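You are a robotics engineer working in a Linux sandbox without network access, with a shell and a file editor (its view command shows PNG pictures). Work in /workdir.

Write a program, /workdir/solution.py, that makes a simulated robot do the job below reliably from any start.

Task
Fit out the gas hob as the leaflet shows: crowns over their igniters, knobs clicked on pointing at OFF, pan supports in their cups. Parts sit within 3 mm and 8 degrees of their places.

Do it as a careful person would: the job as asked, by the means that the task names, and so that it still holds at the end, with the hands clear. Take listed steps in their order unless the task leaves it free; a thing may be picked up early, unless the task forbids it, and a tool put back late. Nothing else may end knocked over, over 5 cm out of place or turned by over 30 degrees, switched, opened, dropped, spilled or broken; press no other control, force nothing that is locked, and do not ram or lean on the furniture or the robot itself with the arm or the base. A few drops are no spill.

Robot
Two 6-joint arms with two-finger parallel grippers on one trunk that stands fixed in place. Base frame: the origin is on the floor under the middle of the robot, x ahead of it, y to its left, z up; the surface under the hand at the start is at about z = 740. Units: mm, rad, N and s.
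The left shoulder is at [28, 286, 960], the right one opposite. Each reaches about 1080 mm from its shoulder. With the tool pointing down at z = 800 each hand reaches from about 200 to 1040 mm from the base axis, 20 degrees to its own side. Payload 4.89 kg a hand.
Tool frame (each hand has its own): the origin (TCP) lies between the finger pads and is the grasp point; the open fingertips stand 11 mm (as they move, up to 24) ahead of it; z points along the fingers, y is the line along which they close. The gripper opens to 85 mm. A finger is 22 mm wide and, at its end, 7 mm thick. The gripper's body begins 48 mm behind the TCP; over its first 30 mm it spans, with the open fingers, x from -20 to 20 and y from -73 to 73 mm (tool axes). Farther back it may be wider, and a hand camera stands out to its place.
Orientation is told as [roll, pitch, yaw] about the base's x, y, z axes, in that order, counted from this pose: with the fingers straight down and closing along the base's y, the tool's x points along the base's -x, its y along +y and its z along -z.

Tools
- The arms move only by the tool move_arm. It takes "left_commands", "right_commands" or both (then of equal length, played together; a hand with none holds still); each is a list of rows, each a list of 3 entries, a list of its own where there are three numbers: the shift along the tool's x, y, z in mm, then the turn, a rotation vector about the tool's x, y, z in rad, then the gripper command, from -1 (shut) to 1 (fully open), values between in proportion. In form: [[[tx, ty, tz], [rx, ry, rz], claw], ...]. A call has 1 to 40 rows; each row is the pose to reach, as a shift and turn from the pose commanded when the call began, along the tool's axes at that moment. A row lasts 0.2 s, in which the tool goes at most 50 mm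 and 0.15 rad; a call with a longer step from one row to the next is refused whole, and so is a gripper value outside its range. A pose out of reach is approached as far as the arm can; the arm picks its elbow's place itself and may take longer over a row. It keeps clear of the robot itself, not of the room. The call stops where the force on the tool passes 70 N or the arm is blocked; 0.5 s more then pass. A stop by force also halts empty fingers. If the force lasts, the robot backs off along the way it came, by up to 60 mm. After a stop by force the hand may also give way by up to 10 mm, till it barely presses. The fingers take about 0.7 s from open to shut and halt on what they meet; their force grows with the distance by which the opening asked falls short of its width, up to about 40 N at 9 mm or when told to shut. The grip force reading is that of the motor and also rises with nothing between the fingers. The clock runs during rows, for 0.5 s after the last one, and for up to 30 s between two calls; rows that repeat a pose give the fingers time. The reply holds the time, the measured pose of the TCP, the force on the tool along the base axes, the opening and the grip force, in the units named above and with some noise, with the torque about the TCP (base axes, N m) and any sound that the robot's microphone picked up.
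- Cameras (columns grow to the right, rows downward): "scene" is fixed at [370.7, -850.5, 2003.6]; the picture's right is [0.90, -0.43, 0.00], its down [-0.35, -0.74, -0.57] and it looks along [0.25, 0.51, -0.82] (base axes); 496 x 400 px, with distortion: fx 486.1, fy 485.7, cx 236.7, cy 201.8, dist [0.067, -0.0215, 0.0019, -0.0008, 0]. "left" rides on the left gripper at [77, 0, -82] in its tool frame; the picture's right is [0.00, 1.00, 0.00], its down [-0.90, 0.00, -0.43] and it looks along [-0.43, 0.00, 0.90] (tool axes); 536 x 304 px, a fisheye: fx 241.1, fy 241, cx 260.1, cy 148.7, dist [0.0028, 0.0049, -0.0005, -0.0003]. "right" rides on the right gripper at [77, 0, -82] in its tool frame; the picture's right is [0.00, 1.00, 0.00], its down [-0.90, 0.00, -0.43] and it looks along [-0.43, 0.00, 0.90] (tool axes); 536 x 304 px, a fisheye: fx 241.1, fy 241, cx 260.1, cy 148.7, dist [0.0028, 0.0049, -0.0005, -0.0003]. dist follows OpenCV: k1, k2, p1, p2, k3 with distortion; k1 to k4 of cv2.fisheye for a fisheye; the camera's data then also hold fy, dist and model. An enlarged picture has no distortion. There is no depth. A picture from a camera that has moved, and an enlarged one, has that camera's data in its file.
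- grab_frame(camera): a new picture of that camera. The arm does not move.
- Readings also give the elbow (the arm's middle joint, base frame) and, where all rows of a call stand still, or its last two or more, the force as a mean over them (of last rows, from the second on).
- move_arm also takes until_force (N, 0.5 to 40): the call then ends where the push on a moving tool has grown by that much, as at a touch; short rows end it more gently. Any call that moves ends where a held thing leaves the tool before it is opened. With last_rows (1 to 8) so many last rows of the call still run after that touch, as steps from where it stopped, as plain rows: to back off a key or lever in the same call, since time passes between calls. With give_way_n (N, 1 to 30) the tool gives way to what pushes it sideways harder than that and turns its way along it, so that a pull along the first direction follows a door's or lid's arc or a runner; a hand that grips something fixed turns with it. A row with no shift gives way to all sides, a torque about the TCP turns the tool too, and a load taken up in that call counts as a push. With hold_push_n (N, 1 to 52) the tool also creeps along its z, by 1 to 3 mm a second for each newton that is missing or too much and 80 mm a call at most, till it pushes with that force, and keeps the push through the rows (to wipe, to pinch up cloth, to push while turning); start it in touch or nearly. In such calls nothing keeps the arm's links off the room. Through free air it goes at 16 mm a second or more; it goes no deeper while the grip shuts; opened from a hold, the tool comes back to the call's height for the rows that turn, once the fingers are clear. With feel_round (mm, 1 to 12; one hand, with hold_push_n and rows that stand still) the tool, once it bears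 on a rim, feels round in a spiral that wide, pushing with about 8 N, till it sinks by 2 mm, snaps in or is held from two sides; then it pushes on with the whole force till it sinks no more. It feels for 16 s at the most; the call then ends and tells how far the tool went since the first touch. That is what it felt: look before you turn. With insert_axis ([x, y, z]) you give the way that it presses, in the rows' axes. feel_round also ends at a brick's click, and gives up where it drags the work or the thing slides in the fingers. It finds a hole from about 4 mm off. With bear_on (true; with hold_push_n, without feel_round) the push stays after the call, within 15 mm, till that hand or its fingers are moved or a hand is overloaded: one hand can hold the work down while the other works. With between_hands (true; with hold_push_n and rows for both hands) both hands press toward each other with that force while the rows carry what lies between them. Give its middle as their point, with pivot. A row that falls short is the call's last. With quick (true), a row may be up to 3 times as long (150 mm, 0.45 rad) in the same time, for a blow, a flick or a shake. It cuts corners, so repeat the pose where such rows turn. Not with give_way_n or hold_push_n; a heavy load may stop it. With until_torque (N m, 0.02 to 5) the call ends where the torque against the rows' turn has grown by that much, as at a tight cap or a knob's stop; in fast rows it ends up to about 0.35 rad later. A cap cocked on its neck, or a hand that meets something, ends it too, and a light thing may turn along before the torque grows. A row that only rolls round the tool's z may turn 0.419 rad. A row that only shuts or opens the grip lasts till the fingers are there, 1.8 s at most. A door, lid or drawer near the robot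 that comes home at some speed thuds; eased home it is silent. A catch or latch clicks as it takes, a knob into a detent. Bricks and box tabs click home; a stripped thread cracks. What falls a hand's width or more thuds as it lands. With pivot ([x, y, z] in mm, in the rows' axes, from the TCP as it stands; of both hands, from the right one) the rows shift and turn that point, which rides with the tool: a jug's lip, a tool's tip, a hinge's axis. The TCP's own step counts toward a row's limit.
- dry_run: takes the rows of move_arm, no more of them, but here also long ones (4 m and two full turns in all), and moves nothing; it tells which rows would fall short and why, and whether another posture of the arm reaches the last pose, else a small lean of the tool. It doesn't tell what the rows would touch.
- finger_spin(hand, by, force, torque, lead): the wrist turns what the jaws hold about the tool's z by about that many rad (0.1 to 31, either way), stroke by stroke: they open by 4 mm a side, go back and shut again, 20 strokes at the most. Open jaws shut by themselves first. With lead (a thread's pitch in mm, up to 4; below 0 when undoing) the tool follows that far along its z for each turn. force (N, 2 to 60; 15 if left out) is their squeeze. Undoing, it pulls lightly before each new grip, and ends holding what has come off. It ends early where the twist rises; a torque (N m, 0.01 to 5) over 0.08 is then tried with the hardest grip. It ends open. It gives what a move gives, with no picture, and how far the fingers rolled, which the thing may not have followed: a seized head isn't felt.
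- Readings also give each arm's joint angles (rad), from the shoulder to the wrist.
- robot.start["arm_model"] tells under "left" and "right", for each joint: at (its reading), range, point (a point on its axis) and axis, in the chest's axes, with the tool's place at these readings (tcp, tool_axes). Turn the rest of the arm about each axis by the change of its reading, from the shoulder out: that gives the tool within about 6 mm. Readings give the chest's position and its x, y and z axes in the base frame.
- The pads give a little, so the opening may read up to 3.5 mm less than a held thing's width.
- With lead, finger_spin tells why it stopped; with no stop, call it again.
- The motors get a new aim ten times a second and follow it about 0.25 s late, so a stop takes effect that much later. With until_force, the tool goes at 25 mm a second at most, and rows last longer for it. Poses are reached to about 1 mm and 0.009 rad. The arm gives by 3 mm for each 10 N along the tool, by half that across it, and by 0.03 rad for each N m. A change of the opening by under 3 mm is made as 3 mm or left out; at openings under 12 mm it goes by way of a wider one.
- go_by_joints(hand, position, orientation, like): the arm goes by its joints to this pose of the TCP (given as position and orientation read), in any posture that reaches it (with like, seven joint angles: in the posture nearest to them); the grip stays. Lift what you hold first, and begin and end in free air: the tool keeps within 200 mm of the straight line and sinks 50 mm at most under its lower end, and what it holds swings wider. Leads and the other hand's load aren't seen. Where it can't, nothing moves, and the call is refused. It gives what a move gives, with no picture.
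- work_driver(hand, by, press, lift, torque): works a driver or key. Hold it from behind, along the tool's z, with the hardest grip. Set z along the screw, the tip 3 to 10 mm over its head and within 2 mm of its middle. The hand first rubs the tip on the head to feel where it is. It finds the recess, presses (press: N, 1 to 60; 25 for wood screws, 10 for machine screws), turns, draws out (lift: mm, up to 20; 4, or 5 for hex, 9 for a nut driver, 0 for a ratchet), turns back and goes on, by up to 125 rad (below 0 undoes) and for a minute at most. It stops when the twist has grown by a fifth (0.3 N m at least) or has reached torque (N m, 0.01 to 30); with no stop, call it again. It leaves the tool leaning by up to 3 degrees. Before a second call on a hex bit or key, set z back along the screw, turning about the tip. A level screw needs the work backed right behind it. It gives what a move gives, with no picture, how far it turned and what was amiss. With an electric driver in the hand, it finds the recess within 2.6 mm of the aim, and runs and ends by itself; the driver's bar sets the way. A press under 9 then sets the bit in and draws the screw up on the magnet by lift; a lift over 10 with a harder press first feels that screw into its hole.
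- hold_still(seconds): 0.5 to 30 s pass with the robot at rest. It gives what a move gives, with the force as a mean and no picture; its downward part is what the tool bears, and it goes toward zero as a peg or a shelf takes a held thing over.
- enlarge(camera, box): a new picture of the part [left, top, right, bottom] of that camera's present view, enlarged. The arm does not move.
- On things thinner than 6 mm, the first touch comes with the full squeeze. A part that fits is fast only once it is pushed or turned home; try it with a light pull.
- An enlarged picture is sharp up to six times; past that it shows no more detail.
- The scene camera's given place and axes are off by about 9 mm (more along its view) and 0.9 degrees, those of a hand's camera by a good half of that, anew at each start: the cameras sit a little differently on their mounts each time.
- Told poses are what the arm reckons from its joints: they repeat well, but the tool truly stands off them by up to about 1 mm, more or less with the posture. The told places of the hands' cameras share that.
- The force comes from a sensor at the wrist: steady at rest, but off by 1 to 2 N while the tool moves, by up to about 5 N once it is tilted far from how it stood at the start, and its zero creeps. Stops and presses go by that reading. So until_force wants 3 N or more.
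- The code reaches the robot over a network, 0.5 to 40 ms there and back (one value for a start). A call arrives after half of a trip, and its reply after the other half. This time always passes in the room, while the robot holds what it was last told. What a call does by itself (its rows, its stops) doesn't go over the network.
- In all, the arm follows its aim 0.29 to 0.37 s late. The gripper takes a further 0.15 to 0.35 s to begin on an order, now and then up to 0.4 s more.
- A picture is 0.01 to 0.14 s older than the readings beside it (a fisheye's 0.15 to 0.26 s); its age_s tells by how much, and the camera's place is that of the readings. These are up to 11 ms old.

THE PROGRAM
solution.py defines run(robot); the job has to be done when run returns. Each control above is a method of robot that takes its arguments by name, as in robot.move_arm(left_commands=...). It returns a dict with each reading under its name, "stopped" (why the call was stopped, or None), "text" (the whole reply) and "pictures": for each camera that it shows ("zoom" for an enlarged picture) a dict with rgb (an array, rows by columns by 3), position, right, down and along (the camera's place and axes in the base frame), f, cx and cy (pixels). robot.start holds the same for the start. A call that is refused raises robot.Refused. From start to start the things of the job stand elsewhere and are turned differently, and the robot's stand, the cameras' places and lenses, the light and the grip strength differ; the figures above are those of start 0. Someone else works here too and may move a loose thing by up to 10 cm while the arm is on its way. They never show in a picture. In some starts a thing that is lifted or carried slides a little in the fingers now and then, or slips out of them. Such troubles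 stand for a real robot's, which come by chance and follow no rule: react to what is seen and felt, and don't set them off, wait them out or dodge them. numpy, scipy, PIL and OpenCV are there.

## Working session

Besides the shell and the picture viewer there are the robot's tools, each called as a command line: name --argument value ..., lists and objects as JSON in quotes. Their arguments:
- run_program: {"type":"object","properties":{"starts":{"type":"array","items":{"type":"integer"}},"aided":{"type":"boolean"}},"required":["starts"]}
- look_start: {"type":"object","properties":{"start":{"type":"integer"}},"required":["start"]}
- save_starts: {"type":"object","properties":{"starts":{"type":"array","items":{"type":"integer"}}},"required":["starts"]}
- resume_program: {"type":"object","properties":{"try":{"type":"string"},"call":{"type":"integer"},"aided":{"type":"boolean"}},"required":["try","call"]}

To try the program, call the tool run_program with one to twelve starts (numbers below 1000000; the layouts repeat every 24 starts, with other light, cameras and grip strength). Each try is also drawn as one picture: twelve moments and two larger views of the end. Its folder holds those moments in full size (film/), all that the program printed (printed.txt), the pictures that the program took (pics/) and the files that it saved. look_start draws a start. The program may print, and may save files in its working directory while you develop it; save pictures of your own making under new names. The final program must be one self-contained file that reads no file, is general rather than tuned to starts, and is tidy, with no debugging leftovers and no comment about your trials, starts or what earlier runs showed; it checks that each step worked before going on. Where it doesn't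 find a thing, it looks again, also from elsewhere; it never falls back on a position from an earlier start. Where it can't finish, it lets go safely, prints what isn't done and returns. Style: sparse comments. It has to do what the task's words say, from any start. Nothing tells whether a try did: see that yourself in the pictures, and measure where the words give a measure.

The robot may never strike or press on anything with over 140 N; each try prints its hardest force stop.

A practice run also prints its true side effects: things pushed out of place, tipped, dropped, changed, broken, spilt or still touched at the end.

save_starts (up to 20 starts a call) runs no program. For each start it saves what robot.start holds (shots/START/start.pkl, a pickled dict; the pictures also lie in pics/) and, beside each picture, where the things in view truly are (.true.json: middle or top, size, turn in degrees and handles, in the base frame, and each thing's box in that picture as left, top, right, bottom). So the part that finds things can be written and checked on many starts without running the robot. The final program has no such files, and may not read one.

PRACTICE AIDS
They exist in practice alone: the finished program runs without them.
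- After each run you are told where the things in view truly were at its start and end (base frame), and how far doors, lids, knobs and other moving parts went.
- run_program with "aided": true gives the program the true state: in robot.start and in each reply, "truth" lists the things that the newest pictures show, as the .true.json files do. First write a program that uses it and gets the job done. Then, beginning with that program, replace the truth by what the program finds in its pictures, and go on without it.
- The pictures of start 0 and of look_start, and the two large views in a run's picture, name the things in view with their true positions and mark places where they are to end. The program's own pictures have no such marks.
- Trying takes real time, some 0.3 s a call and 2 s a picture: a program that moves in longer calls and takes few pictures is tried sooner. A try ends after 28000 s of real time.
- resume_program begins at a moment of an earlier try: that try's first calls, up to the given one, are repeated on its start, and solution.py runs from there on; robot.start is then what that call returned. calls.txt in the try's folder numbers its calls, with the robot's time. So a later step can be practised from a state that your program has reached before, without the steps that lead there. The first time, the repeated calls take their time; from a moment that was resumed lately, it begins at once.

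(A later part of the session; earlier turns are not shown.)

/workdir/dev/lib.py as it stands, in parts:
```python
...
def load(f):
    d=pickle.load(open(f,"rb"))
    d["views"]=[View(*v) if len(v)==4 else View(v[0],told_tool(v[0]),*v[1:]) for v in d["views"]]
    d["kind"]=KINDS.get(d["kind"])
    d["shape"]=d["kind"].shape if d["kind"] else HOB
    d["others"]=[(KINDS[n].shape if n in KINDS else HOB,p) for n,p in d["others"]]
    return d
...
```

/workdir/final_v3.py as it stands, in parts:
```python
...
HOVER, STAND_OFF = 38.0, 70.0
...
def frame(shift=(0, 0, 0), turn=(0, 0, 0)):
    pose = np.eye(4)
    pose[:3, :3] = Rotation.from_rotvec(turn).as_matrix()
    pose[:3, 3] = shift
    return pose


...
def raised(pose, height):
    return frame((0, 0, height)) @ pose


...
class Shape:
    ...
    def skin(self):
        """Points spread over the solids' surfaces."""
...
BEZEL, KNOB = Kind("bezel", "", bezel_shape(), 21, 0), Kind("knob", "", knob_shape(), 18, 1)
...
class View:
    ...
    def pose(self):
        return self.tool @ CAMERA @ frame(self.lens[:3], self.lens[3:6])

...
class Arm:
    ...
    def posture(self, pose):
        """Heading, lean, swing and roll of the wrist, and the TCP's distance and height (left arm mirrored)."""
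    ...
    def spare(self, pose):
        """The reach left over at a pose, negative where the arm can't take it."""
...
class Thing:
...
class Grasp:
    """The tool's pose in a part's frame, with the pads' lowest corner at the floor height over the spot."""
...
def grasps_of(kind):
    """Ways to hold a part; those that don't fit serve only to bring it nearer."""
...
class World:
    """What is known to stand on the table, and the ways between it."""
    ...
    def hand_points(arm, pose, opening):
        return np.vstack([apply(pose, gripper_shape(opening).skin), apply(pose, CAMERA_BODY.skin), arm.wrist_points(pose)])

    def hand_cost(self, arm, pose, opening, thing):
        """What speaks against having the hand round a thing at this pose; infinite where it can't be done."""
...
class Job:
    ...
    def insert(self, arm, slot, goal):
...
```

```bash
cd /workdir; sed -n '/^# -* planning/,/^    # -* handling/p' final_v3.py
```

```text
# ---------------------------------------------------------------- planning

class Thing:
    def __init__(self, kind, pose):
        self.kind, self.pose, self.slot = kind, pose, None

    @property
    def middle(self):
        return apply(self.pose, (0, 0, self.kind.waist))

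    @property
    def toppled(self):
        return tilt_of(self.pose) > 1


class Slot:
    """A place on the hob. Its part engages from entry mm above it; fingertips find ground at that height of the part."""

    def __init__(self, name, kind, place, entry, ground, after=()):
        self.name, self.kind, self.pose = name, kind, frame(place)
        self.entry, self.ground, self.after = entry, ground, after


def leaflet_order():
    knobs = dict(zip(("left", "middle", "right"), SPINDLES))
    crowns = [Slot(f"{size} crown", CROWNS[size], (x, y, 1), 15, 7) for size, (x, y, _) in BURNERS.items()]
    caps = [Slot(f"{size} cap", CAPS[size], (x, y, 13.6), 8, -5, [crown])
            for crown, (size, (x, y, _)) in zip(crowns, BURNERS.items())]
    bezels = [Slot(f"{side} bezel", BEZEL, (x, y, 0), 12, 0) for side, (x, y) in knobs.items()]
    knobs = [Slot(f"{side} knob", KNOB, (x, y, 12), 13, -4, [bezel]) for bezel, (side, (x, y)) in zip(bezels, knobs.items())]
    supports = [Slot(LONG.name, LONG, (*SUPPORTS["long"][:2], 0), 6, 0, caps[1:]),
                Slot(SQUARE.name, SQUARE, (*SUPPORTS["square"][:2], 0), 6, 27, caps[:1])]
    return crowns + caps + bezels + knobs + supports


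class Grasp:
    """The tool's pose in a part's frame, with the pads' lowest corner at the floor height over the spot."""

    def __init__(self, spot, floor, yaw, tilt, width, cost=0.0, fits=True):
        inset = np.clip(11 - 10 * abs(tilt), 4, 11)
        self.pose = (frame((*spot, floor + inset * abs(np.sin(tilt))), (0, 0, yaw)) @ frame(turn=(0, tilt, 0)) @ DOWN
                     @ frame((np.sign(tilt) * (11 - inset), 0, -fingertip(width))))
        self.floor, self.width, self.fits = floor, width, fits
        self.opening = min(85, round(width + 11))
        self.cost = cost + 3 * tilt ** 2 + (3 * -tilt if tilt < 0 else tilt)

    def clears(self, points, room):
        return gripper_shape(self.opening).distance(apply(inv(self.pose), points)) > room


@lru_cache(maxsize=None)
def grasps_of(kind):
    """Ways to hold a part; those that don't fit serve only to bring it nearer."""
    width = 2 * kind.radius
    if kind.family == "crown":
        return [Grasp((0, 0), 9.5 if abs(np.sin(yaw)) < 0.75 else 13.5, yaw, tilt, width - 0.5,
                      abs(yaw) + 2 * (abs(np.sin(yaw)) > 0.75), abs(yaw) < 0.7) for yaw in YAWS for tilt in TILTS]
    if kind.family in ("cap", "bezel"):
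        return [Grasp((0, 0), 3.5 if kind.family == "cap" else 1.2, yaw, tilt, width) for yaw in YAWS for tilt in TILTS]
    if kind is KNOB:
        return ([Grasp((0, 0), 13, yaw, tilt, 12, 0, tilt == 0) for yaw in (0, np.pi) for tilt in TILTS]
                + [Grasp((0, 0), 1.5, yaw, tilt, width, 1, False) for yaw in YAWS for tilt in TILTS])
    bars = [(37.5, k * np.pi / 2, 6, 33) for k in range(4)]
    if kind is LONG:
        bars = [(19, k * np.pi / 2, (6, 7.6)[k % 2], (32, 27)[k % 2]) for k in range(4)]
    return [Grasp((out * np.cos(way), out * np.sin(way)), floor, way + turn, tilt, width)
            for out, way, width, floor in bars for turn in (0, np.pi) for tilt in TILTS[:3]]


def grasps_toppled(thing):
    """Ways to hold a toppled part across its waist, the nearer to its underside the better."""
    kind, pose, grasps = thing.kind, thing.pose, []
    middle, ground = thing.middle, apply(pose, kind.shape.skin)[:, 2].min()
    base = inv(pose) @ frame((*middle[:2], ground), (0, 0, np.arctan2(pose[1, 2], pose[0, 2])))
    for yaw in YAWS:
        for tilt in TILTS:
            grasp = Grasp((0, 0), max(1.2, middle[2] - ground - 5), yaw, tilt, 2 * kind.radius)
            grasp.pose = base @ grasp.pose
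            if abs(grasp.pose[2, 1]) < 0.1 and grasp.pose[2, 2] > 0.5 and grasp.clears(kind.shape.skin, 1.5):
                grasps.append(grasp)
    return grasps


def ways_round(kind):
    count = kind.turns or 36
    return [spin(2 * np.pi * k / count) for k in range(count)]


class World:
    """What is known to stand on the table, and the ways between it."""

    def __init__(self, hob):
        self.hob, self.things, self.fixtures = hob, [], []
        self.tried, self.barred = [], []

    def shapes(self, skip=None):
        return [(HOB, self.hob)] + [(thing.kind.shape, thing.pose) for thing in self.things if thing is not skip]

    def things_at(self, spot):
        return [thing for thing in self.things
                if thing.kind in ROUND_KINDS and norm(thing.middle[:2] - spot) < thing.kind.radius + 12]

    def on_hob(self, place, margin=0):
        (low, high), local = HOB_BODY.bounds, apply(inv(self.hob), place)
        return bool(((low - margin < local) & (local < high + margin))[:2].all())

    def within_table(self, points, margin):
        x, y, _ = apply(inv(self.hob), points).T
        return bool(np.all((x > TABLE_FRONT + margin) & (np.abs(y) < TABLE_SIDE - margin)))

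    def on_table(self, place):
        return self.within_table(place, -15) and not self.on_hob(place, 10)

    def clearance(self, points, skip=None, most=20.0, with_hob=True):
        low, high = points.min(0), points.max(0)
        for shape, pose in self.shapes(skip) + self.fixtures + [(SIDE_WALL, self.hob)] + [(HOB_BODY, self.hob)] * with_hob:
            a, b = shape.bounds
            middle, half = apply(pose, (a + b) / 2), np.abs(pose[:3, :3]) @ (b - a) / 2 + most
            if (middle - half < high).all() and (middle + half > low).all():
                near = points[(np.abs(points - middle) < half).all(1)]
                if len(near):
                    most = min(most, shape.distance(apply(inv(pose), near)))
        return most

    @staticmethod
    def hand_points(arm, pose, opening):
        return np.vstack([apply(pose, gripper_shape(opening).skin), apply(pose, CAMERA_BODY.skin), arm.wrist_points(pose)])

    def hand_cost(self, arm, pose, opening, thing):
        """What speaks against having the hand round a thing at this pose; infinite where it can't be done."""
        spare = min(arm.spare(pose), arm.spare(raised(pose, HOVER)))
        if spare < 4:
            return np.inf
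        on_hob = self.on_hob(apply(pose, (0, 0, 20)))
        points = self.hand_points(arm, pose, opening)
        ground = self.hob[2, 3] + (0 if on_hob else TABLE)
        room = self.clearance(points, thing, 12, not on_hob)
        behind = (points - pose[:3, 3]) @ pose[:3, 2] < -20
        if room < 1.5 or points[behind, 2].min() < ground + 8 or not arm.is_easy(pose):
            return np.inf
        swing, roll = np.abs(arm.posture(pose)[2:4])
        tries = sum(np.less(gap(pose, earlier), (15, 0.3)).all() for earlier in self.tried)
        return 12 / room + 12 / spare + 0.1 * roll + 0.3 * swing + 3 * max(0, roll - 2.8) + tries

    def best_way(self, arms, thing, goals, for_fitting):
        """The cheapest arm, grasp and goal pose with which a thing can be both taken and put down."""
        best, known = (np.inf,), {}
        for grasp in sorted(grasps_of(thing.kind), key=lambda g: g.cost):
            if for_fitting and not grasp.fits:
                continue
            for arm in arms:
                if grasp.cost + 2 > best[0]:
                    return best
                cost = grasp.cost + self.hand_cost(arm, thing.pose @ grasp.pose, grasp.opening, thing)
                for goal, extra in goals if cost + 1 < best[0] else ():
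                    key = arm.side, *np.round(goal @ grasp.pose + 1e-4, 2).ravel()
                    if key not in known:
                        known[key] = self.hand_cost(arm, goal @ grasp.pose, grasp.opening, thing)
                    turn = abs(arm.posture(goal @ grasp.pose)[3] - arm.posture(thing.pose @ grasp.pose)[3])
                    if cost + known[key] + extra + 0.05 * turn < best[0]:
                        best = cost + known[key] + extra + 0.05 * turn, arm, grasp, goal
        return best

    def spare_places(self, thing):
        """Free poses on the bare plate or beside the hob, where a thing can be put down for a new grip."""
        spots = [(-75, y, 0) for y in (-110, -160, -60)] if thing.kind in ROUND_KINDS else []
        spots += [(x, side * y, TABLE) for x in (-130, -30, 70) for y in (350, 450) for side in (-1, 1)]
        places = []
        for spot in spots:
            for yaw in np.arange(-6, 6) * np.pi / 6:
                pose = self.hob @ frame(spot, (0, 0, yaw))
                points = apply(pose, thing.kind.shape.skin)
                barred = any(norm(pose[:2, 3] - place) < 60 for place in self.barred)
                if not barred and self.within_table(points, 12) and self.clearance(points, thing, 16, spot[2] < 0) > 15:
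                    places.append((pose, 0.1 * abs(yaw) + 4 * (spot[2] < 0)))
        return places

    def neighbours(self, thing):
        points = apply(thing.pose, thing.kind.shape.skin)
        return [other for other in self.things if other is not thing and not other.slot and not other.toppled
                and other.kind.shape.distance(apply(inv(other.pose), points)) < 35]

    def meeting(self, giver, taker, grasps):
        """The giver's pose and the taker's grasp with which a part passes most easily from hand to hand."""
        def strain(arm, pose):
            behind = pose @ frame((0, 0, -STAND_OFF))
            own_side = apply(arm.mirror @ pose, (0, 0, -arm.TOOL))[1] < -90
            if not own_side or not all(arm.spare(p) > 20 and arm.is_easy(p, 0.95) for p in (pose, behind)):
                return np.inf
            return np.square(arm.posture(pose)[1:4]) @ (0.3, 2, 0.1)

        hand = apply(inv(giver.grip), np.vstack([gripper_shape(round(giver.opening + 6)).skin, CAMERA_BODY.skin]))
        grasps = [grasp for grasp in grasps if grasp.cost < 6 and grasp.width > 12 and grasp.clears(hand, 4)
                  and CAMERA_BODY.distance(apply(inv(grasp.pose), hand)) > 8]
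        best = np.inf, None, None
        for wrist in product(np.arange(-1.5, 1.9, 0.3), np.arange(0, 1, 0.3), np.arange(-2.8, 2.9, 0.4)):
            pose = giver.pose_at((560, 0, self.hob[2, 3] + 270), wrist)
            cost = strain(giver, pose)
            for grasp in grasps if cost < best[0] else ():
                total = cost + 0.3 * grasp.cost + strain(taker, pose @ giver.grip @ grasp.pose)
                if total < best[0]:
                    best = total, pose, grasp
        if best[0] == np.inf:
            raise Trouble("the hands can't meet")
        return best[1:]

    def route(self, arm, end, opening):
        """The lowest way to a pose that keeps the hand and its load clear."""
        def room(pose):
            points = self.hand_points(arm, pose, round(opening))
            if arm.held:
                points = np.vstack([points, apply(pose @ arm.grip, arm.held.kind.shape.skin)])
            return self.clearance(points, arm.held, 25) if arm.spare(pose) > -3 else -1

        start, best = arm.aim, (-np.inf, None)
        wanted = min(room(start), room(end)) - 1
        for rise, back in ((0, 0), (25, 0), (50, 0), (25, 70), (80, 0), (50, 140), (120, 70), (180, 140), (260, 200)):
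            level = max(start[2, 3], end[2, 3]) + rise - arm.base[2]
            stops = [start]
            for pose in (start, end):
                posture = arm.posture(pose)
                posture[4:] = posture[4] - back * (posture[4] > 600), level
                while arm.spare(arm.pose_of(posture)) < 2 and posture[4] > 500:
                    posture[4] -= 10
                stops.append(arm.pose_of(posture))
            stops.append(end)
            path = [pose for a, b in zip(stops, stops[1:]) if max(gap(a, b)) > 1e-3 for pose in arm.swing_to(a, b)]
            least = min(map(room, path), default=np.inf)
            if least > best[0]:
                best = least, path
            if least >= wanted:
                break
        if best[0] < min(3, wanted):
            raise Trouble("there is no clear way")
        return best[1] + [end]


# ---------------------------------------------------------------- the job

class Job:
    SIDE_VIEWS = ((-140, 450, 0, -0.25), (80, 450, 0, -0.25), (220, 370, 0, -0.1), (320, 450, -2.9, 0.25))
    MORE_VIEWS = ((-200, 350, 1.2, 0), (-30, 330, -1.2, 0), (-30, 560, 1.2, 0), (180, 540, -2.9, 0.1), (130, 330, -2.9, 0.2),
                  (370, 350, -2.9, 0.4), (-120, 110, 0, -0.25), (110, 110, 0, -0.25))

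    def __init__(self, robot):
        self.arms = [Arm(robot, side) for side in ("right", "left")]
        self.slots = leaflet_order()
        self.world = self.active = None
        self.last_seen = {}

    # ------------------------------------------------------------ moving

    def other(self, arm):
        return self.arms[arm is self.arms[0]]

    def go(self, arm, pose, opening=None):
        path = self.world.route(arm, pose, max(arm.opening, opening or 0))
        stop = arm.move(path, opening)
        if stop:
            raise Trouble(f"the arm was stopped on its way ({stop})")

    def park(self, arm):
        self.go(arm, arm.pose_of([-0.65, 0, 0, 0, 400, 90]), 85)

    def travel(self, arm, pose, opening=None):
        if self.active is not arm:
            self.active = self.other(arm)
            self.park(self.active)
            self.active = arm
        self.go(arm, pose, opening)

    def look_at(self, target, distance, roll, lean, arms=None):
        """Brings the best placed arm's camera over a target and gives that arm, if any can do it."""
        options = []
        for arm in arms or self.arms:
            pose = arm.viewpoint(target, distance, roll, lean)
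            if pose is not None and self.world.clearance(self.world.hand_points(arm, pose, 85)) > 15:
                heading, leaning = arm.posture(pose)[:2]
                options.append((leaning + 0.1 * abs(heading) + 0.1 * (arm is not self.active), arm, pose))
        if not options:
            return None
        _, arm, pose = min(options, key=lambda option: option[0])
        self.travel(arm, pose, 85)
        return arm

    # ------------------------------------------------------------ finding

    def find_hob(self):
        for heading in (None, 0.5, 0.1, -0.3):
            sightings = []
            for arm in self.arms:
                if heading is not None:
                    arm.move(arm.swing_to(arm.aim, arm.pose_of([heading * 0.7, -0.2, 0, 0, 480, 150])))
                view = arm.picture()
                sightings += [spot_hob(view, PLATE_LEVEL + rise) for rise in ((0,) if heading is None else (0, -40, 40))]
            pose, marks = max(sightings, key=lambda sighting: sighting[1])
            if marks >= 6:
                self.world = World(pose)
                return
        raise Trouble("the hob was not found")

    def learn_camera(self, arm):
        for aside in (0, 25, -25):
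            views = []
            for x, y, distance, roll, lean in ((-130, 0, 330, 0, -0.25), (-150, 0, 210, 0, 0.35), (-140, 0, 230, -1.4, 0),
                                               (-150, 0, 210, -2.9, 0.5), (-150, 0, 210, -2.9, -0.1), (-140, 0, 230, 1.4, 0.1),
                                               (80, -30 * arm.mirror[1, 1], 330, 0, -0.1)):
                if self.look_at(apply(self.world.hob, (x, y + aside, 0)), distance, roll, lean, [arm]):
                    views += [arm.enlarge((110, 10, 280, 180)), arm.enlarge((240, 10, 410, 180))]
            hob, shares = calibrate(views, self.world.hob) if views else (None, [])
            if sum(share > 0.7 for share in shares) >= 8:
                self.world.hob = arm.hob = hob
                return
            arm.lens[:] = 0
        raise Trouble(f"the {arm.side} camera could not be matched to the hob")

    def name_spots(self, arm, view, sought):
        """Takes a close look at the round things in a picture that aren't known yet, or may be the sought part."""
        world = self.world
        for on_hob in (False, True)[:1 + bool(self.last_seen)]:
            level = arm.hob[2, 3] + (0 if on_hob else TABLE)
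            for x, y, score in round_spots(view, level + 10):
                steep = np.hypot(*(view.pose[:2, 3] - (x, y))) < 0.85 * (view.pose[2, 3] - level)
                fits = world.on_hob((x, y, level)) if on_hob else world.on_table((x, y, level))
                if score < (0.35 if sought else 0.44) or not steep or not fits:
                    continue
                known = world.things_at((x, y))
                if known and (not sought or any(thing.kind is sought for thing in known)):
                    continue
                height = level + 12 * any(thing.slot for thing in known)
                found = identify(arm.close_up((x, y, height + 10), 60), frame((x, y, height)), sought)
                if found and (found[0] is sought or not known):
                    world.things = [thing for thing in world.things if thing.slot or thing not in known] + [Thing(*found)]

    def name_support(self, views, kind):
        world = self.world
        known = [(thing.kind.shape, thing.pose) for thing in world.things if thing.kind not in ROUND_KINDS]
        for level in (TABLE, 0, TABLE / 2) if kind in self.last_seen else (TABLE,):
            score, pose = find_support(views, kind, world.hob[2, 3] + level, known)
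            if score > 0.4:
                if level in (TABLE, 0):
                    pose = settle(views, kind.shape, pose, (5, 5, 2, 0.02, 0.02, 0.04), (6, 3, 2, 1, 1))
                else:
                    pose = settle_aslant(views, kind.shape, pose)
                share = agreement(views, kind.shape, pose)
                if share > 0.62:
                    world.things.append(Thing(kind, pose))
                    return

    def look_over(self, target, roll, lean, sought=None):
        arm = self.look_at(target, 350, roll, lean)
        if not arm:
            return []
        view = arm.picture()
        self.name_spots(arm, view, sought)
        return [view]

    def survey(self):
        world, views, far = self.world, [], []
        for side in (1, -1):
            for x, y, roll, lean in self.SIDE_VIEWS:
                views += self.look_over(apply(world.hob, (x, side * y, TABLE)), roll, lean)
            far += views[-1:]
        for shape, seen, middle, extent in ((LEAFLET, far, (335, 0), (56, 168, 0.24)),
                                            (CARTON, far[:1], (385, 470), (64, 96, 0.32))):
            world.fixtures.append((shape, find_near(seen, shape, world.hob @ frame((*middle, TABLE)), extent)))
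        for kind in (LONG, SQUARE):
            self.name_support(views, kind)

    def loose(self, kind):
        return [thing for thing in self.world.things if thing.kind is kind and not thing.slot]

    def lacking(self, kind):
        return sum(slot.kind is kind for slot in self.slots) - sum(thing.kind is kind for thing in self.world.things)

    def search(self, kind):
        """Looks from more and more places, the nearest to where one was last seen first, till no part of a kind lacks."""
        hob, views = self.world.hob, []
        places = [(apply(hob, (x, side * y, TABLE)), roll, lean)
                  for side in (1, -1) for x, y, roll, lean in self.SIDE_VIEWS + self.MORE_VIEWS]
        if kind in self.last_seen:
            near = np.r_[self.last_seen[kind][:2], hob[2, 3] + TABLE]
            places.sort(key=lambda place: norm(place[0] - near))
            places[:0] = [(near, 0, -0.25), (near, -2.9, 0.2)]
        self.last_seen.setdefault(kind, hob[:3, 3])
        for place in places:
            views += self.look_over(*place, kind if kind in ROUND_KINDS else None)
            if kind not in ROUND_KINDS and len(views) > 1:
                self.name_support(views[-4:], kind)
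            if self.lacking(kind) <= 0:
                return

    def lose(self, thing, place):
        self.world.things.remove(thing)
        self.last_seen[thing.kind] = place

    @staticmethod
    def look_close(arm, kind, pose):
        if kind in ROUND_KINDS:
            return [arm.close_up(apply(pose, (0, 0, 10)), kind.radius + 22)]
        return [arm.picture(), arm.close_up(arm.tool[:3, 3], 70)]

    def sight(self, arm, thing, free, any_turn=False):
        """Measures a thing where it is thought to be; with free, also its height and tilt."""
        kind, others = thing.kind, self.world.shapes(thing)
        views = self.look_close(arm, kind, thing.pose)
        spread = (4, 4, 2 if free else 0.7, 0.05 * free, 0.05 * free, 0.04 * bool(kind.turns))
        poses = [settle(views, kind.shape, thing.pose, spread, (reach, 2, 1, 0.5, 0.5), others) for reach in (2.5, 8)]
        share, pose = max(((agreement(views, kind.shape, pose, others), pose) for pose in poses), key=lambda fit: fit[0])
        if share < 0.6 * kind.usual or not (any_turn or turn_shows(views, kind, pose, others)):
            self.lose(thing, thing.pose[:3, 3])
            raise Trouble(f"the {kind.name} is not where it should be")
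        thing.pose = pose

    # ------------------------------------------------------------ handling
```

```bash
cd /workdir; sed -n '/^# -* arms/,/^# -* planning/p' final_v3.py; sed -n 1,32p final_v3.py; grep -n 'TILTS\|YAWS' final_v3.py | head -4; grep -vE '^   #' runs/040_start147/log.txt | grep -n -A14 'right bezel' | cut -c1-160 | head -30
```

```text
# ---------------------------------------------------------------- arms

class Trouble(Exception):
    """A step did not work out."""


class Missing(Trouble):
    """A part is nowhere to be seen."""


class Arm:
    UPPER, FORE, SIDE, WRIST, TOOL = 425.0, 392.0, 134.0, 100.0, 242.0

    def __init__(self, robot, side):
        self.robot, self.side, self.reply = robot, side, robot.start
        self.mirror = np.diag([1.0, -1.0 if side == "left" else 1.0, 1.0, 1.0])
        self.base = np.add(robot.start["arm_model"][side]["point"][0], robot.start["chest position"])
        self.aim, self.claw = self.tool, 1.0
        self.lens, self.fisheye = np.zeros(7), robot.grab_frame(camera=side)["pictures"][side]
        self.hob = self.held = self.grip = None
        self.holding = 0.0

    def read(self, name):
        return np.array(self.reply[f"{self.side}_{name}"], float)

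    @property
    def tool(self):
        turn = Rotation.from_euler("xyz", self.read("orientation")).as_rotvec()
        return frame(self.read("position"), turn) @ DOWN

    @property
    def opening(self):
        return float(self.read("width"))

    def holds(self):
        return self.opening > max(0.5 * self.holding, self.holding - 10)

    def heard(self):
        return self.reply["text"].partition("heard:")[2].split("\n")[0]

    def posture(self, pose):
        """Heading, lean, swing and roll of the wrist, and the TCP's distance and height (left arm mirrored)."""
        local = self.mirror @ frame(-self.base) @ pose @ self.mirror
        x, z, at = local[:3, 0], local[:3, 2], local[:3, 3]
        wrist = at - self.TOOL * z
        heading = np.arctan2(wrist[1], wrist[0]) - np.arcsin(min(1, self.SIDE / np.hypot(*wrist[:2])))
        out, across = spin(heading)[:3, 0], spin(heading)[:3, 1]
        lean, swing = np.arctan2(z @ out, -z[2]), np.arcsin(z @ across)
        back = -np.cos(lean) * out - (0, 0, np.sin(lean))
        return np.array([heading, lean, swing, np.arctan2(x @ np.cross(z, back), x @ back), at @ out, at[2]])

    def pose_of(self, posture):
        heading, lean, swing, roll, out, height = posture
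        local = frame(turn=(0, -lean, 0)) @ frame(turn=(swing, 0, 0)) @ DOWN @ spin(roll)
        local[:3, 3] = out, self.SIDE + self.TOOL * np.sin(swing), height
        return frame(self.base) @ self.mirror @ spin(heading) @ local @ self.mirror

    def pose_at(self, target, wrist, point=(0, 0, 0)):
        """The pose with this lean, swing and roll that puts a point of the tool's frame on the target."""
        local = self.mirror @ frame(-self.base)
        x, y, z = apply(local, target)
        ahead, aside, up = apply(local @ self.pose_of([0, *wrist, 0, 0]), point)
        reach = np.sqrt(max(x * x + y * y - aside ** 2, 0))
        return self.pose_of([np.arctan2(y, x) - np.arctan2(aside, reach), *wrist, reach - ahead, z - up])

    def is_easy(self, pose, widest=0.7):
        """Tells whether the wrist stays away from the shoulder and from the swing at which its axes line up."""
        _, lean, swing, _, out, _ = self.posture(pose)
        return abs(swing) < widest and out - self.TOOL * np.sin(lean) > 180

    def spare(self, pose):
        """The reach left over at a pose, negative where the arm can't take it."""
        _, lean, swing, roll, out, height = self.posture(pose)
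        length = self.TOOL * np.cos(swing)
        ahead = out - length * np.sin(lean) - self.WRIST * np.cos(lean)
        up = height + length * np.cos(lean) - self.WRIST * np.sin(lean)
        stretch = np.hypot(ahead, up)
        bend = np.arccos(np.clip((stretch ** 2 + self.FORE ** 2 - self.UPPER ** 2) / (2 * stretch * self.FORE), -1, 1))
        if abs(roll) > 3.0 or stretch < 200 or np.arctan2(ahead, up) + bend + lean > 4.6:
            return -10.0
        return self.UPPER + self.FORE - 3 - stretch

    def wrist_points(self, pose):
        """The lowest points of the wrist's housings and of the forearm's end."""
        heading, lean, swing, _, out, height = self.posture(pose)
        centre = np.array([out, 0, height]) - self.TOOL * np.cos(swing) * np.array([np.sin(lean), 0, -np.cos(lean)])
        joint = centre - self.WRIST * np.array([np.cos(lean), 0, np.sin(lean)])
        middles = [centre + (0, self.SIDE, 0)] + [joint + (0, y, 0) for y in (self.SIDE + 20, 70, -20)] + [joint - (90, 0, 0)]
        around = [(0, 0, -45)] + [(40 * np.cos(a), 40 * np.sin(a), -25) for a in np.arange(6) * np.pi / 3]
        points = (np.array(middles)[:, None] + np.array(around)).reshape(-1, 3)
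        return apply(frame(self.base) @ self.mirror @ spin(heading), points)

    def swing_to(self, start, end, step=45.0):
        """Poses along a smooth way round the shoulder that keeps the wrist within its range."""
        a, b = self.posture(start), self.posture(end)
        change = np.abs(b - a)
        length = change[0] * max(a[4], b[4]) + np.hypot(change[4], change[5]) + self.TOOL * change[2]
        count = int(max(length / step, change[:4].sum() * 45 / (0.135 * step)) * 1.25) + 2
        shares = np.interp(np.arange(1, count + 1) / count, (0, 0.2, 0.8, 1), (0, 0.125, 0.875, 1))
        return [self.pose_of(a + share * (b - a)) for share in shares[:-1]] + [end]

    @staticmethod
    def line_to(start, end, step=40.0):
        distance, angle = gap(start, end)
        count = int(max(distance / step, angle / 0.12)) + 1
        return [blend(start, end, k / count) for k in range(1, count + 1)]

    def move(self, poses, opening=None, free=True, **options):
        """Runs through the poses; gives the reason if it was stopped. Free moves also track the arm's lasting offset."""
        if opening is not None:
            self.claw = float(np.clip(opening / 42.5 - 1, -1, 1))
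        poses = list(poses)
        while poses:
            steps = [inv(self.aim) @ pose for pose in poses[:40]]
            count = next((k for k, step in enumerate(steps) if norm(turn_of(step)) > 2.8), len(steps))
            rows = [[step[:3, 3].tolist(), turn_of(step).tolist(), self.claw] for step in steps[:count]]
            try:
                self.reply = self.robot.move_arm(**{f"{self.side}_commands": rows}, **options)
            except self.robot.Refused as refusal:
                raise Trouble(f"a move was refused ({refusal})") from refusal
            self.aim, poses = poses[count - 1], poses[count:]
            distance, angle = gap(self.aim, self.tool)
            if self.reply["stopped"]:
                self.aim = self.tool
                return self.reply["stopped"]
            if free and (distance > 10 or angle > 0.05):
                self.aim = self.tool
                return FELL_SHORT
            if free:
                self.aim = blend(self.aim, self.tool, 0.8 if distance > 1.5 or angle > 0.01 else 0.2)
        return None

    def set_opening(self, opening):
        self.move([self.aim] * 2, opening, free=False)

    def picture(self):
        return View(self.robot.grab_frame(camera=self.side)["pictures"][self.side], self.tool, self.lens, self.opening)

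    def enlarge(self, box):
        reply = self.robot.enlarge(camera=self.side, box=[int(round(edge)) for edge in box])
        return View(reply["pictures"]["zoom"], self.tool, self.lens, self.opening)

    def close_up(self, points, margin):
        """An enlarged picture that holds the points with a margin in mm, as far as the camera sees them."""
        local = apply(inv(self.tool @ CAMERA @ frame(self.lens[:3], self.lens[3:6])), np.atleast_2d(points))
        pixels = project(self.fisheye, local)
        size = np.array(self.fisheye["rgb"].shape[1::-1])
        half = np.clip(np.ptp(pixels, axis=0).max() / 2 + margin * self.fisheye["f"] / norm(local, axis=1).min(), 30, 135)
        middle = np.clip((pixels.min(0) + pixels.max(0)) / 2, half, size - half)
        return self.enlarge(np.r_[middle - half, middle + half])

    def viewpoint(self, target, distance, roll, lean):
        """The pose, leaning as asked or further out, that puts the target in the clear part of the picture."""
        sight = CAMERA[:3, 3] + distance * np.array([-0.26, 0, 0.966])
        poses = (self.pose_at(target, (outward, 0, roll), sight) for outward in np.arange(lean, 1.0, 0.05))
        return next((pose for pose in poses if self.spare(pose) > 8 and self.is_easy(pose)), None)

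    def trim(self, pose):
        """Takes out what the joints' friction has left of the way to a pose."""
        for _ in range(4):
            distance, angle = gap(self.tool, pose)
            if distance < 0.4 and angle < 0.006:
                break
            self.aim = self.tool
            self.move(self.line_to(self.aim, pose), free=False)
        self.aim = self.tool

    def lower(self, pose, force, step):
        """Goes straight to a pose in short steps; tells whether it met something."""
        return self.move(self.line_to(self.aim, pose, step), free=False, until_force=force) is not None

    def press(self, force, rows, **options):
        """Pushes straight down with a force and eases off again; gives the sounds that it made."""
        down = (-self.aim[2, :3]).tolist()
        stop = self.move([self.aim] * rows, free=False, hold_push_n=force, insert_axis=down, **options)
        sounds = self.heard()
        if not stop or self.read("ft_force")[2] > 8:
            self.move([self.aim] * 6, free=False, hold_push_n=2, insert_axis=down, give_way_n=2)
        self.aim = self.tool
        return sounds

    def shut_on(self, thing, width):
        """Shuts the fingers; if they stop at the width, the thing counts as held."""
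        self.set_opening(0)
        if -4.5 < self.opening - width < 2.5:
            self.held, self.grip, self.holding = thing, inv(self.tool) @ thing.pose, self.opening
        return bool(self.held)

    def release(self):
        self.held = None
        self.set_opening(min(85, self.opening + 12))


# ---------------------------------------------------------------- planning
"""Fits out a gas hob in the leaflet's order: crowns, caps, bezels, knobs, pan supports.

Poses are 4x4 matrices in mm. A part's frame lies under its middle with z up; the hob's
frame lies in the middle of its plate with x pointing from the knobs to the burners.
"""
from contextlib import suppress
from functools import cached_property, lru_cache
from itertools import product

import cv2
import numpy as np
from numpy.linalg import inv, norm
from scipy.spatial.transform import Rotation

PLATE_LEVEL, TABLE = 782.0, -42.4
TABLE_FRONT, TABLE_SIDE = -268.0, 650.0
BURNERS = {"large": (76.7, -108.1, 33.0), "medium": (136.5, 108.1, 27.0), "small": (-37.6, 108.1, 21.0)}
SPINDLES = [(-175.4, y) for y in (75.0, 0.0, -75.0)]
SUPPORTS = {"long": (49.4, 108.1, 166.7), "square": (76.8, -108.1, 86.1)}
SUPPORT_SIDE = 86.1
CUPS = [(x + a * half, y + b * SUPPORT_SIDE) for x, y, half in SUPPORTS.values() for a in (-1, 1) for b in (-1, 1)]

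HOVER, STAND_OFF = 38.0, 70.0
YAWS = np.arange(-18, 18) * np.pi / 18
TILTS = (0, 0.15, 0.3, 0.42, 0.54, 0.64, 0.74, 0.84, -0.15, -0.3)
PLAIN, DARK, MARK = range(3)
FELL_SHORT = "it fell short"

DOWN = np.diag([-1.0, 1.0, -1.0, 1.0])
CAMERA = np.array([[0, -0.9032, -0.4293, 77], [1, 0, 0, 0], [0, -0.4293, 0.9032, -82], [0, 0, 0, 1]])


24:YAWS = np.arange(-18, 18) * np.pi / 18
25:TILTS = (0, 0.15, 0.3, 0.42, 0.54, 0.64, 0.74, 0.84, -0.15, -0.3)
343:        over, side = (np.pi, [0]), (np.pi / 2, YAWS[::3])
749:        return view.colours(apply(pose, np.c_[radius * np.cos(YAWS), radius * np.sin(YAWS), z + 0 * YAWS]))
91:== right bezel right True [1073.5  -337.06] [0.49 0.23 2.74] [-0.51  0.17  0.29] t 422.1
92-sight bezel [1.05 0.93 -0.01 | -0.0 0.0 0.0] 0.028
93-TROUBLE the bezel is not where it should be t 432.8 [1066.7 -339.5  804.8] 52.8 
94-   fit bezel 0.0 0.0 1.042
95-spot [1151.92 -317.27] bezel 1.042 [1151.83 -317.77 739.03 | -0.0 -0.0 -180.0]
96-TROUBLE the bezel can't be gripped where it lies t 453.5 [ 998.4 -335.7  985.7] 85.3 
97-   fit bezel 0.0 0.0 0.974
98-spot [1148.76 -318.43] bezel 0.974 [1152.62 -318.18 739.03 | -0.0 0.0 -180.0]
99-TROUBLE the bezel can't be gripped where it lies t 466.8 [1027.8 -314.2  965.1] 85.3 
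100-   fit bezel 0.0 0.0 1.0
101-spot [1148.42 -319.77] bezel 1.0 [1152.29 -318.18 739.03 | -0.0 0.0 -180.0]
102-TROUBLE the bezel can't be gripped where it lies t 473.8 [1028.5 -314.5  964.7] 85.3 
103-   fit bezel 0.0 0.0 1.016
104-spot [1149.59 -319.31] bezel 1.016 [1152.93 -318.16 739.03 | -0.0 0.0 -180.0]
105-TROUBLE the bezel can't be gripped where it lies t 481.0 [1028.7 -314.5  964.7] 85.3 
```

View /workdir/runs/040_start147/film.png

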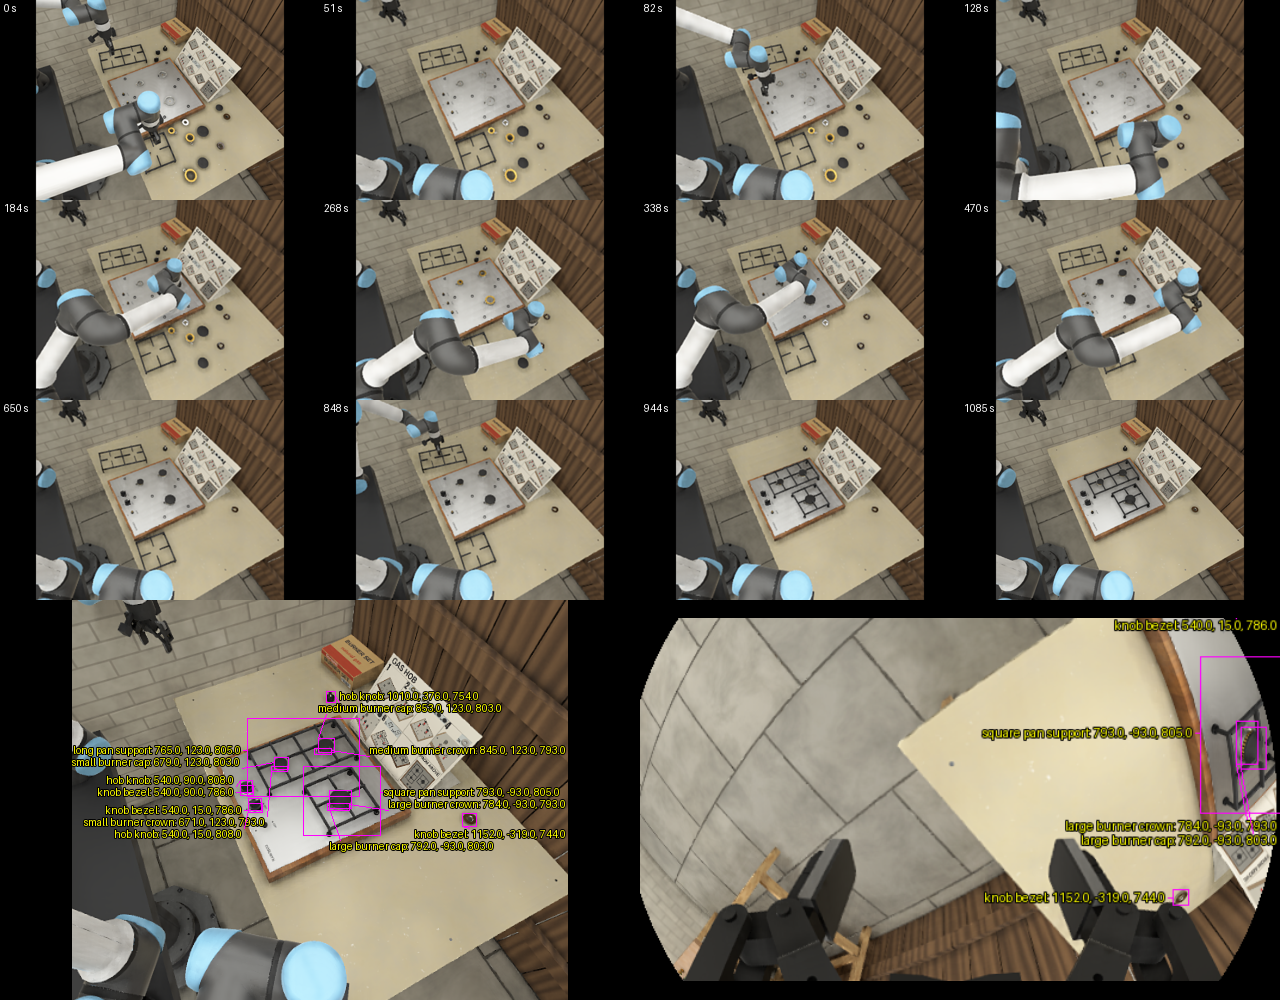

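```bash
cd /workdir; cat dev/lib.py | head -40; sed -n '/^class Kind/,/^# -* pictures/p' final_v3.py | head -90; grep -n 'def fingertip' -A22 final_v3.py; ls shots | head -30
```

```text
import sys, pickle, json, glob, time, os
src = "".join(open(f"/workdir/dev/{n}").read() for n in sorted(os.listdir("/workdir/dev")) if n[0]=="p" and n[1].isdigit())
exec(compile(src, "solution", "exec"))
sys.path.insert(0,"/workdir/dev")
from mont import mont
def bgr(p): return cv2.cvtColor(np.asarray(p["rgb"] if isinstance(p,dict) else p.picture["rgb"],np.uint8),cv2.COLOR_RGB2BGR)
def truth(S):
    out=[]
    for f in glob.glob(f"/workdir/shots/{S}/pics/*.true.json"):
        d=json.load(open(f))
        if isinstance(d,dict):
            d=[v for v in d.values() if isinstance(v,list)][0]
        for t in d:
            if not any(t["centre"]==o["centre"] for o in out): out.append(t)
    return out
np.set_printoptions(suppress=True,precision=3,linewidth=160)
KINDS={k.name:k for k in ROUND_KINDS+[LONG,SQUARE]}
def load(f):
    d=pickle.load(open(f,"rb"))
    d["views"]=[View(*v) if len(v)==4 else View(v[0],told_tool(v[0]),*v[1:]) for v in d["views"]]
    d["kind"]=KINDS.get(d["kind"])
    d["shape"]=d["kind"].shape if d["kind"] else HOB
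    d["others"]=[(KINDS[n].shape if n in KINDS else HOB,p) for n,p in d["others"]]
    return d
def overlay(view,shape=None,pose=None,others=(),size=536,text=None):
    im=bgr(view); s=size/max(im.shape[:2]); im=cv2.resize(im,None,fx=s,fy=s,interpolation=cv2.INTER_CUBIC)
    if pose is not None:
        pts,_,px,n,sg=view.edges(shape,pose,others)
        if len(pts):
            near=max(1.0,0.35*view.pixels_per_mm(pose,pts)); o,st=view.nearest_edges(px,n,sg,1.5*near)
            for q,g in zip(px,(np.abs(o)<near)&(st>0.18)):
                cv2.circle(im,tuple(np.rint(((q+.5)*s-.5)*8).astype(int)),10,(0,200,0) if g else (255,0,255),-1,cv2.LINE_AA,3)
    if text: cv2.putText(im,text,(4,16),0,0.55,(0,0,255),1)
    return im

def told_tool(p):
    told=frame(p["position"]); told[:3,:3]=Rotation.from_matrix(np.c_[p["right"],p["down"],p["along"]]).as_matrix(); return told@inv(CAMERA)
class Kind:
    """A kind of part; turns tells how many ways round it fits (0: any), usual the share of its edges that shows."""

    def __init__(self, family, size, shape, radius, turns):
        self.family, self.name = family, f"{size} {family}".strip()
        self.shape, self.radius, self.turns = shape, radius, turns
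        self.usual = 0.68 if family == "crown" else 0.88
        self.waist = {"crown": 13, "cap": 10.5, "bezel": 4, "knob": 6, "support": 35}[family]

    @cached_property
    def pointer(self):
        """The shape with only those edges that tell which way it points: a crown's eye, a knob's mark."""
        whole, shape = self.shape, Shape()
        shape.tubes, shape.boxes = whole.tubes, whole.boxes
        chosen = (whole.looks == MARK) | (norm(whole.points[:, :2], axis=1) > self.radius + 1)
        shape.points, shape.tangents, shape.looks = whole.points[chosen], whole.tangents[chosen], whole.looks[chosen]
        return shape

    @cached_property
    def rests(self):
        """The ways in which it may lie after a fall, upright first; each is a list of poses, one for each roll."""
        over, side = (np.pi, [0]), (np.pi / 2, YAWS[::3])
        on_fin = 2.05, np.pi / 2 + np.array([-0.3, 0, 0.3])
        ways = {"crown": [over, side], "cap": [over], "knob": [over, side, on_fin]}.get(self.family, [])
        return [[self.toppled(tilt, roll) for roll in rolls] for tilt, rolls in [(0, [0])] + ways]

    def toppled(self, tilt, roll):
        pose = frame(turn=(0, tilt, 0)) @ frame((0, 0, -self.waist), (0, 0, roll))
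        return raised(pose, -apply(pose, self.shape.skin)[:, 2].min())


HOB_MARKS, HOB = hob_shape(False), hob_shape(True)
HOB_BODY = solid_boxes((-233, -235, TABLE), (265, 235, -1))
SIDE_WALL = solid_boxes((-700, 760, TABLE), (600, 1000, 700))
CAMERA_BODY = solid_boxes((35, -22, -125), (100, 22, -72), (-60, -18, -110), (-35, 18, -78))
LEAFLET, CARTON = leaflet_shape(), carton_shape()
CROWNS = {size: Kind("crown", size, crown_shape(r), r, 1) for size, (_, _, r) in BURNERS.items()}
CAPS = {size: Kind("cap", size, cap_shape(r + 2), r + 2, 0) for size, (_, _, r) in BURNERS.items()}
BEZEL, KNOB = Kind("bezel", "", bezel_shape(), 21, 0), Kind("knob", "", knob_shape(), 18, 1)
LONG = Kind("support", "long", support_shape(SUPPORTS["long"][2], (-87, 87)), 193, 2)
SQUARE = Kind("support", "square", support_shape(SUPPORTS["square"][2], (0,)), 128, 4)
ROUND_KINDS = [*CROWNS.values(), *CAPS.values(), BEZEL, KNOB]


# ---------------------------------------------------------------- pictures
298:def fingertip(opening):
299-    """How far the fingertips stand ahead of the TCP."""
300-    return 11.5 + 57.15 * (np.sqrt(1 - (opening / 114.3 - 0.095) ** 2) - 0.761)
301-
302-
303-@lru_cache(maxsize=None)
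304-def gripper_shape(opening):
305-    shape, tip, pad = Shape(), fingertip(opening), opening / 2
306-    for s in (-1, 1):
307-        shape.box((-11.5, s * (pad - 0.5), tip - 38), (11.5, s * (pad + 7.5), tip))
308-        shape.box((-11.5, s * (pad + 5), tip - 55), (11.5, s * (pad + 17), tip - 12))
309-        shape.box((-20, s * (pad + 1), tip - 60), (20, s * (pad + 30), tip - 39))
310-        shape.box((-20, s * min(pad + 1, 12), -85), (20, s * (62 + pad / 4), tip - 56))
311-    shape.box((-38, -40, -150), (38, 40, -70))
312-    return shape
313-
314-
315-def solid_boxes(*corners):
316-    shape = Shape()
317-    for a, b in zip(corners[::2], corners[1::2]):
318-        shape.box(a, b)
319-    return shape
320-
0
1
10
107
11
12
13
14
15
16
17
18
19
2
20
21
22
23
24
25
26
27
28
29
3
30
31
32
33
34
```

```bash
cd /workdir; cat > dev/reach.py <<'E'
import sys; sys.path.insert(0,'dev')
from lib import *
class R:
    Refused=Exception
    def __init__(s,n): s.start=pickle.load(open(f'shots/{n}/start.pkl','rb'))
    def grab_frame(s,camera): return s.start
r=R(3)
arm=Arm(r,'right'); print(arm.base)
w=World(frame((715.3,14.5,781.4)))
th=Thing(BEZEL,frame((1152.5,-318.2,739)))
res=sorted(((min(arm.spare(th.pose@g.pose),arm.spare(raised(th.pose@g.pose,HOVER))),i) for i,g in enumerate(grasps_of(BEZEL))),reverse=True)[:8]
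for s,i in res:
    g=grasps_of(BEZEL)[i]; p=th.pose@g.pose
    print(round(s,1),round(arm.spare(p),1),arm.posture(p).round(2),w.hand_cost(arm,p,g.opening,th))
for tilt in (0.74,0.84,0.92,1.0,1.1):
    best=max((arm.spare(th.pose@Grasp((0,0),1.2,y,tilt,42).pose),y) for y in np.arange(-3.1,3.1,0.02))
    p=th.pose@Grasp((0,0),1.2,best[1],tilt,42).pose
    pts=w.hand_points(arm,p,53); behind=(pts-p[:3,3])@p[:3,2]<-20
    print(tilt,np.round(best,2),arm.posture(p).round(2),pts[behind,2].min()-739)
print(np.c_[BEZEL.shape.skin][:, :].min(0), BEZEL.shape.skin.max(0))
E
python3 dev/reach.py; grep -n 'def bezel_shape' -A12 final_v3.py; grep -n 'def cap_shape' -A12 final_v3.py;  grep -n 'def knob_shape' -A12 final_v3.py; grep -n 'def crown_shape' -A14 final_v3.py
python3 - <<'E'
import glob,re,numpy as np
# how far did moved parts go, and where (all debug logs)
import os
out=[]
for f in sorted(glob.glob('/workdir/runs/*/log.txt')):
    L=[l for l in open(f) if not l.startswith('   #')]
    for i,l in enumerate(L):
        if l.startswith('TROUBLE') and ('not where it should' in l):
            prev=[p for p in L[:i] if p.startswith('==')]
            nxt=[p for p in L[i:i+40] if p.startswith('spot')]
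            if prev and nxt:
                a=np.array(re.findall(r'\[([^\]]*)\]',prev[-1])[0].split(),float); b=np.array(re.findall(r'\[([^\]]*)\]',nxt[0])[0].split(),float)
                out.append((f.split('/')[-2],a.round(),b.round(),round(float(np.linalg.norm(a-b)))))
for o in out[-45:]: print(*o)
E
```

```text
[  59.9 -419.9  959.9]
-10.0 -10.0 [  -0.04   -0.3     0.04   -3.01 1091.7  -194.48] inf
-10.0 -10.0 [  -0.03   -0.15    0.02   -3.   1090.38 -195.32] inf
-10.0 -10.0 [   0.      0.83   -0.13   -3.02 1080.47 -196.16] inf
-10.0 -10.0 [  -0.      0.73   -0.12   -3.01 1082.17 -195.3 ] inf
-10.0 -10.0 [  -0.01    0.63   -0.1    -3.01 1083.48 -194.69] inf
-10.0 -10.0 [  -0.03   -0.3    -0.01    3.12 1093.29 -194.48] inf
-10.0 -10.0 [  -0.03   -0.15   -0.      3.11 1091.2  -195.32] inf
-10.0 -10.0 [  -0.04    0.84    0.03    3.12 1075.79 -196.16] inf
0.74 [-10.     3.08] [  -0.02    0.74   -0.03   -3.11 1079.57 -195.3 ] 30.477521283518172
0.84 [-10.     3.08] [  -0.02    0.84   -0.03   -3.12 1077.56 -196.16] 26.445700875575653
0.92 [-10.     3.08] [  -0.02    0.92   -0.03   -3.12 1076.04 -197.02] 23.03660519957998
1.0 [-10.     3.08] [  -0.02    1.     -0.03   -3.12 1074.6  -198.02] 14.536723700791754
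1.1 [-10.     3.08] [  -0.02    1.1    -0.04   -3.12 1072.93 -199.47] -2.900750267332114
[-21. -21.   0.] [21. 21.  8.]
237:def bezel_shape():
238-    shape = Shape()
239-    shape.tube(0, 0, 9.4, 21, 1, 7)
240-    shape.drum(0, 0, 21, 0, 8, PLAIN, 10.4)
241-    for z, r in ((8, 10.4), (7, 9.4), (1, 9.4)):
242-        shape.circle(0, 0, z, r)
243-    return shape
244-
245-
246-def knob_shape():
247-    shape = Shape()
248-    shape.tube(0, 0, 0, 18, 0, 11.8)
249-    shape.circle(0, 0, 0, 18)
229:def cap_shape(r):
230-    shape = Shape()
231-    shape.tube(0, 0, 0, r - 12.5, 0, 8)
232-    shape.tube(0, 0, 0, 5, 8, 14)
233-    shape.drum(0, 0, r + 0.1, 8, 11.8, DARK)
234-    return shape
235-
236-
237-def bezel_shape():
238-    shape = Shape()
239-    shape.tube(0, 0, 9.4, 21, 1, 7)
240-    shape.drum(0, 0, 21, 0, 8, PLAIN, 10.4)
241-    for z, r in ((8, 10.4), (7, 9.4), (1, 9.4)):
246:def knob_shape():
247-    shape = Shape()
248-    shape.tube(0, 0, 0, 18, 0, 11.8)
249-    shape.circle(0, 0, 0, 18)
250-    shape.circle(0, 0, 0, 4.6, count=36)
251-    shape.circle(0, 0, 11.8, 18, DARK)
252-    shape.bar((-17, -5.7, 11), (17, 5.7, 26), 2)
253-    shape.bar((-16.2, -4.7, 11), (16.2, 4.7, 27.8), 2)
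254-    mark = [(4.9, -1.3, 28.1), (15.1, -1.3, 28.1), (15.1, 1.3, 28.1), (4.9, 1.3, 28.1)]
255-    for k in range(4):
256-        shape.line(mark[k - 1], mark[k], MARK, 0.8)
257-    return shape
258-
215:def crown_shape(r):
216-    shape = Shape()
217-    shape.tube(0, 0, r - 10.1, r - 5.5, 0, 7)
218-    shape.tube(0, 0, r - 10.1, r - 0.1, 7, 13)
219-    shape.tube(0, 0, r - 9.7, r - 0.4, 13, 20)
220-    shape.circle(0, 0, 20, r - 0.45, count=90)
221-    for z, radius in ((0, r - 10.1), (0, r - 7), (7, r - 0.1), (13, r - 10.1)):
222-        shape.circle(0, 0, z, radius)
223-    shape.drum(-r - 7.5, 0, 6.7, 7, 12, PLAIN, 3.6)
224-    for z in (7, 12):
225-        shape.circle(-r - 7.5, 0, z, 3.6)
226-    return shape
227-
228-
229-def cap_shape(r):Traceback (most recent call last):
  File "<stdin>", line 13, in <module>
ValueError: operands could not be broadcast together with shapes (2,) (3,) 
```

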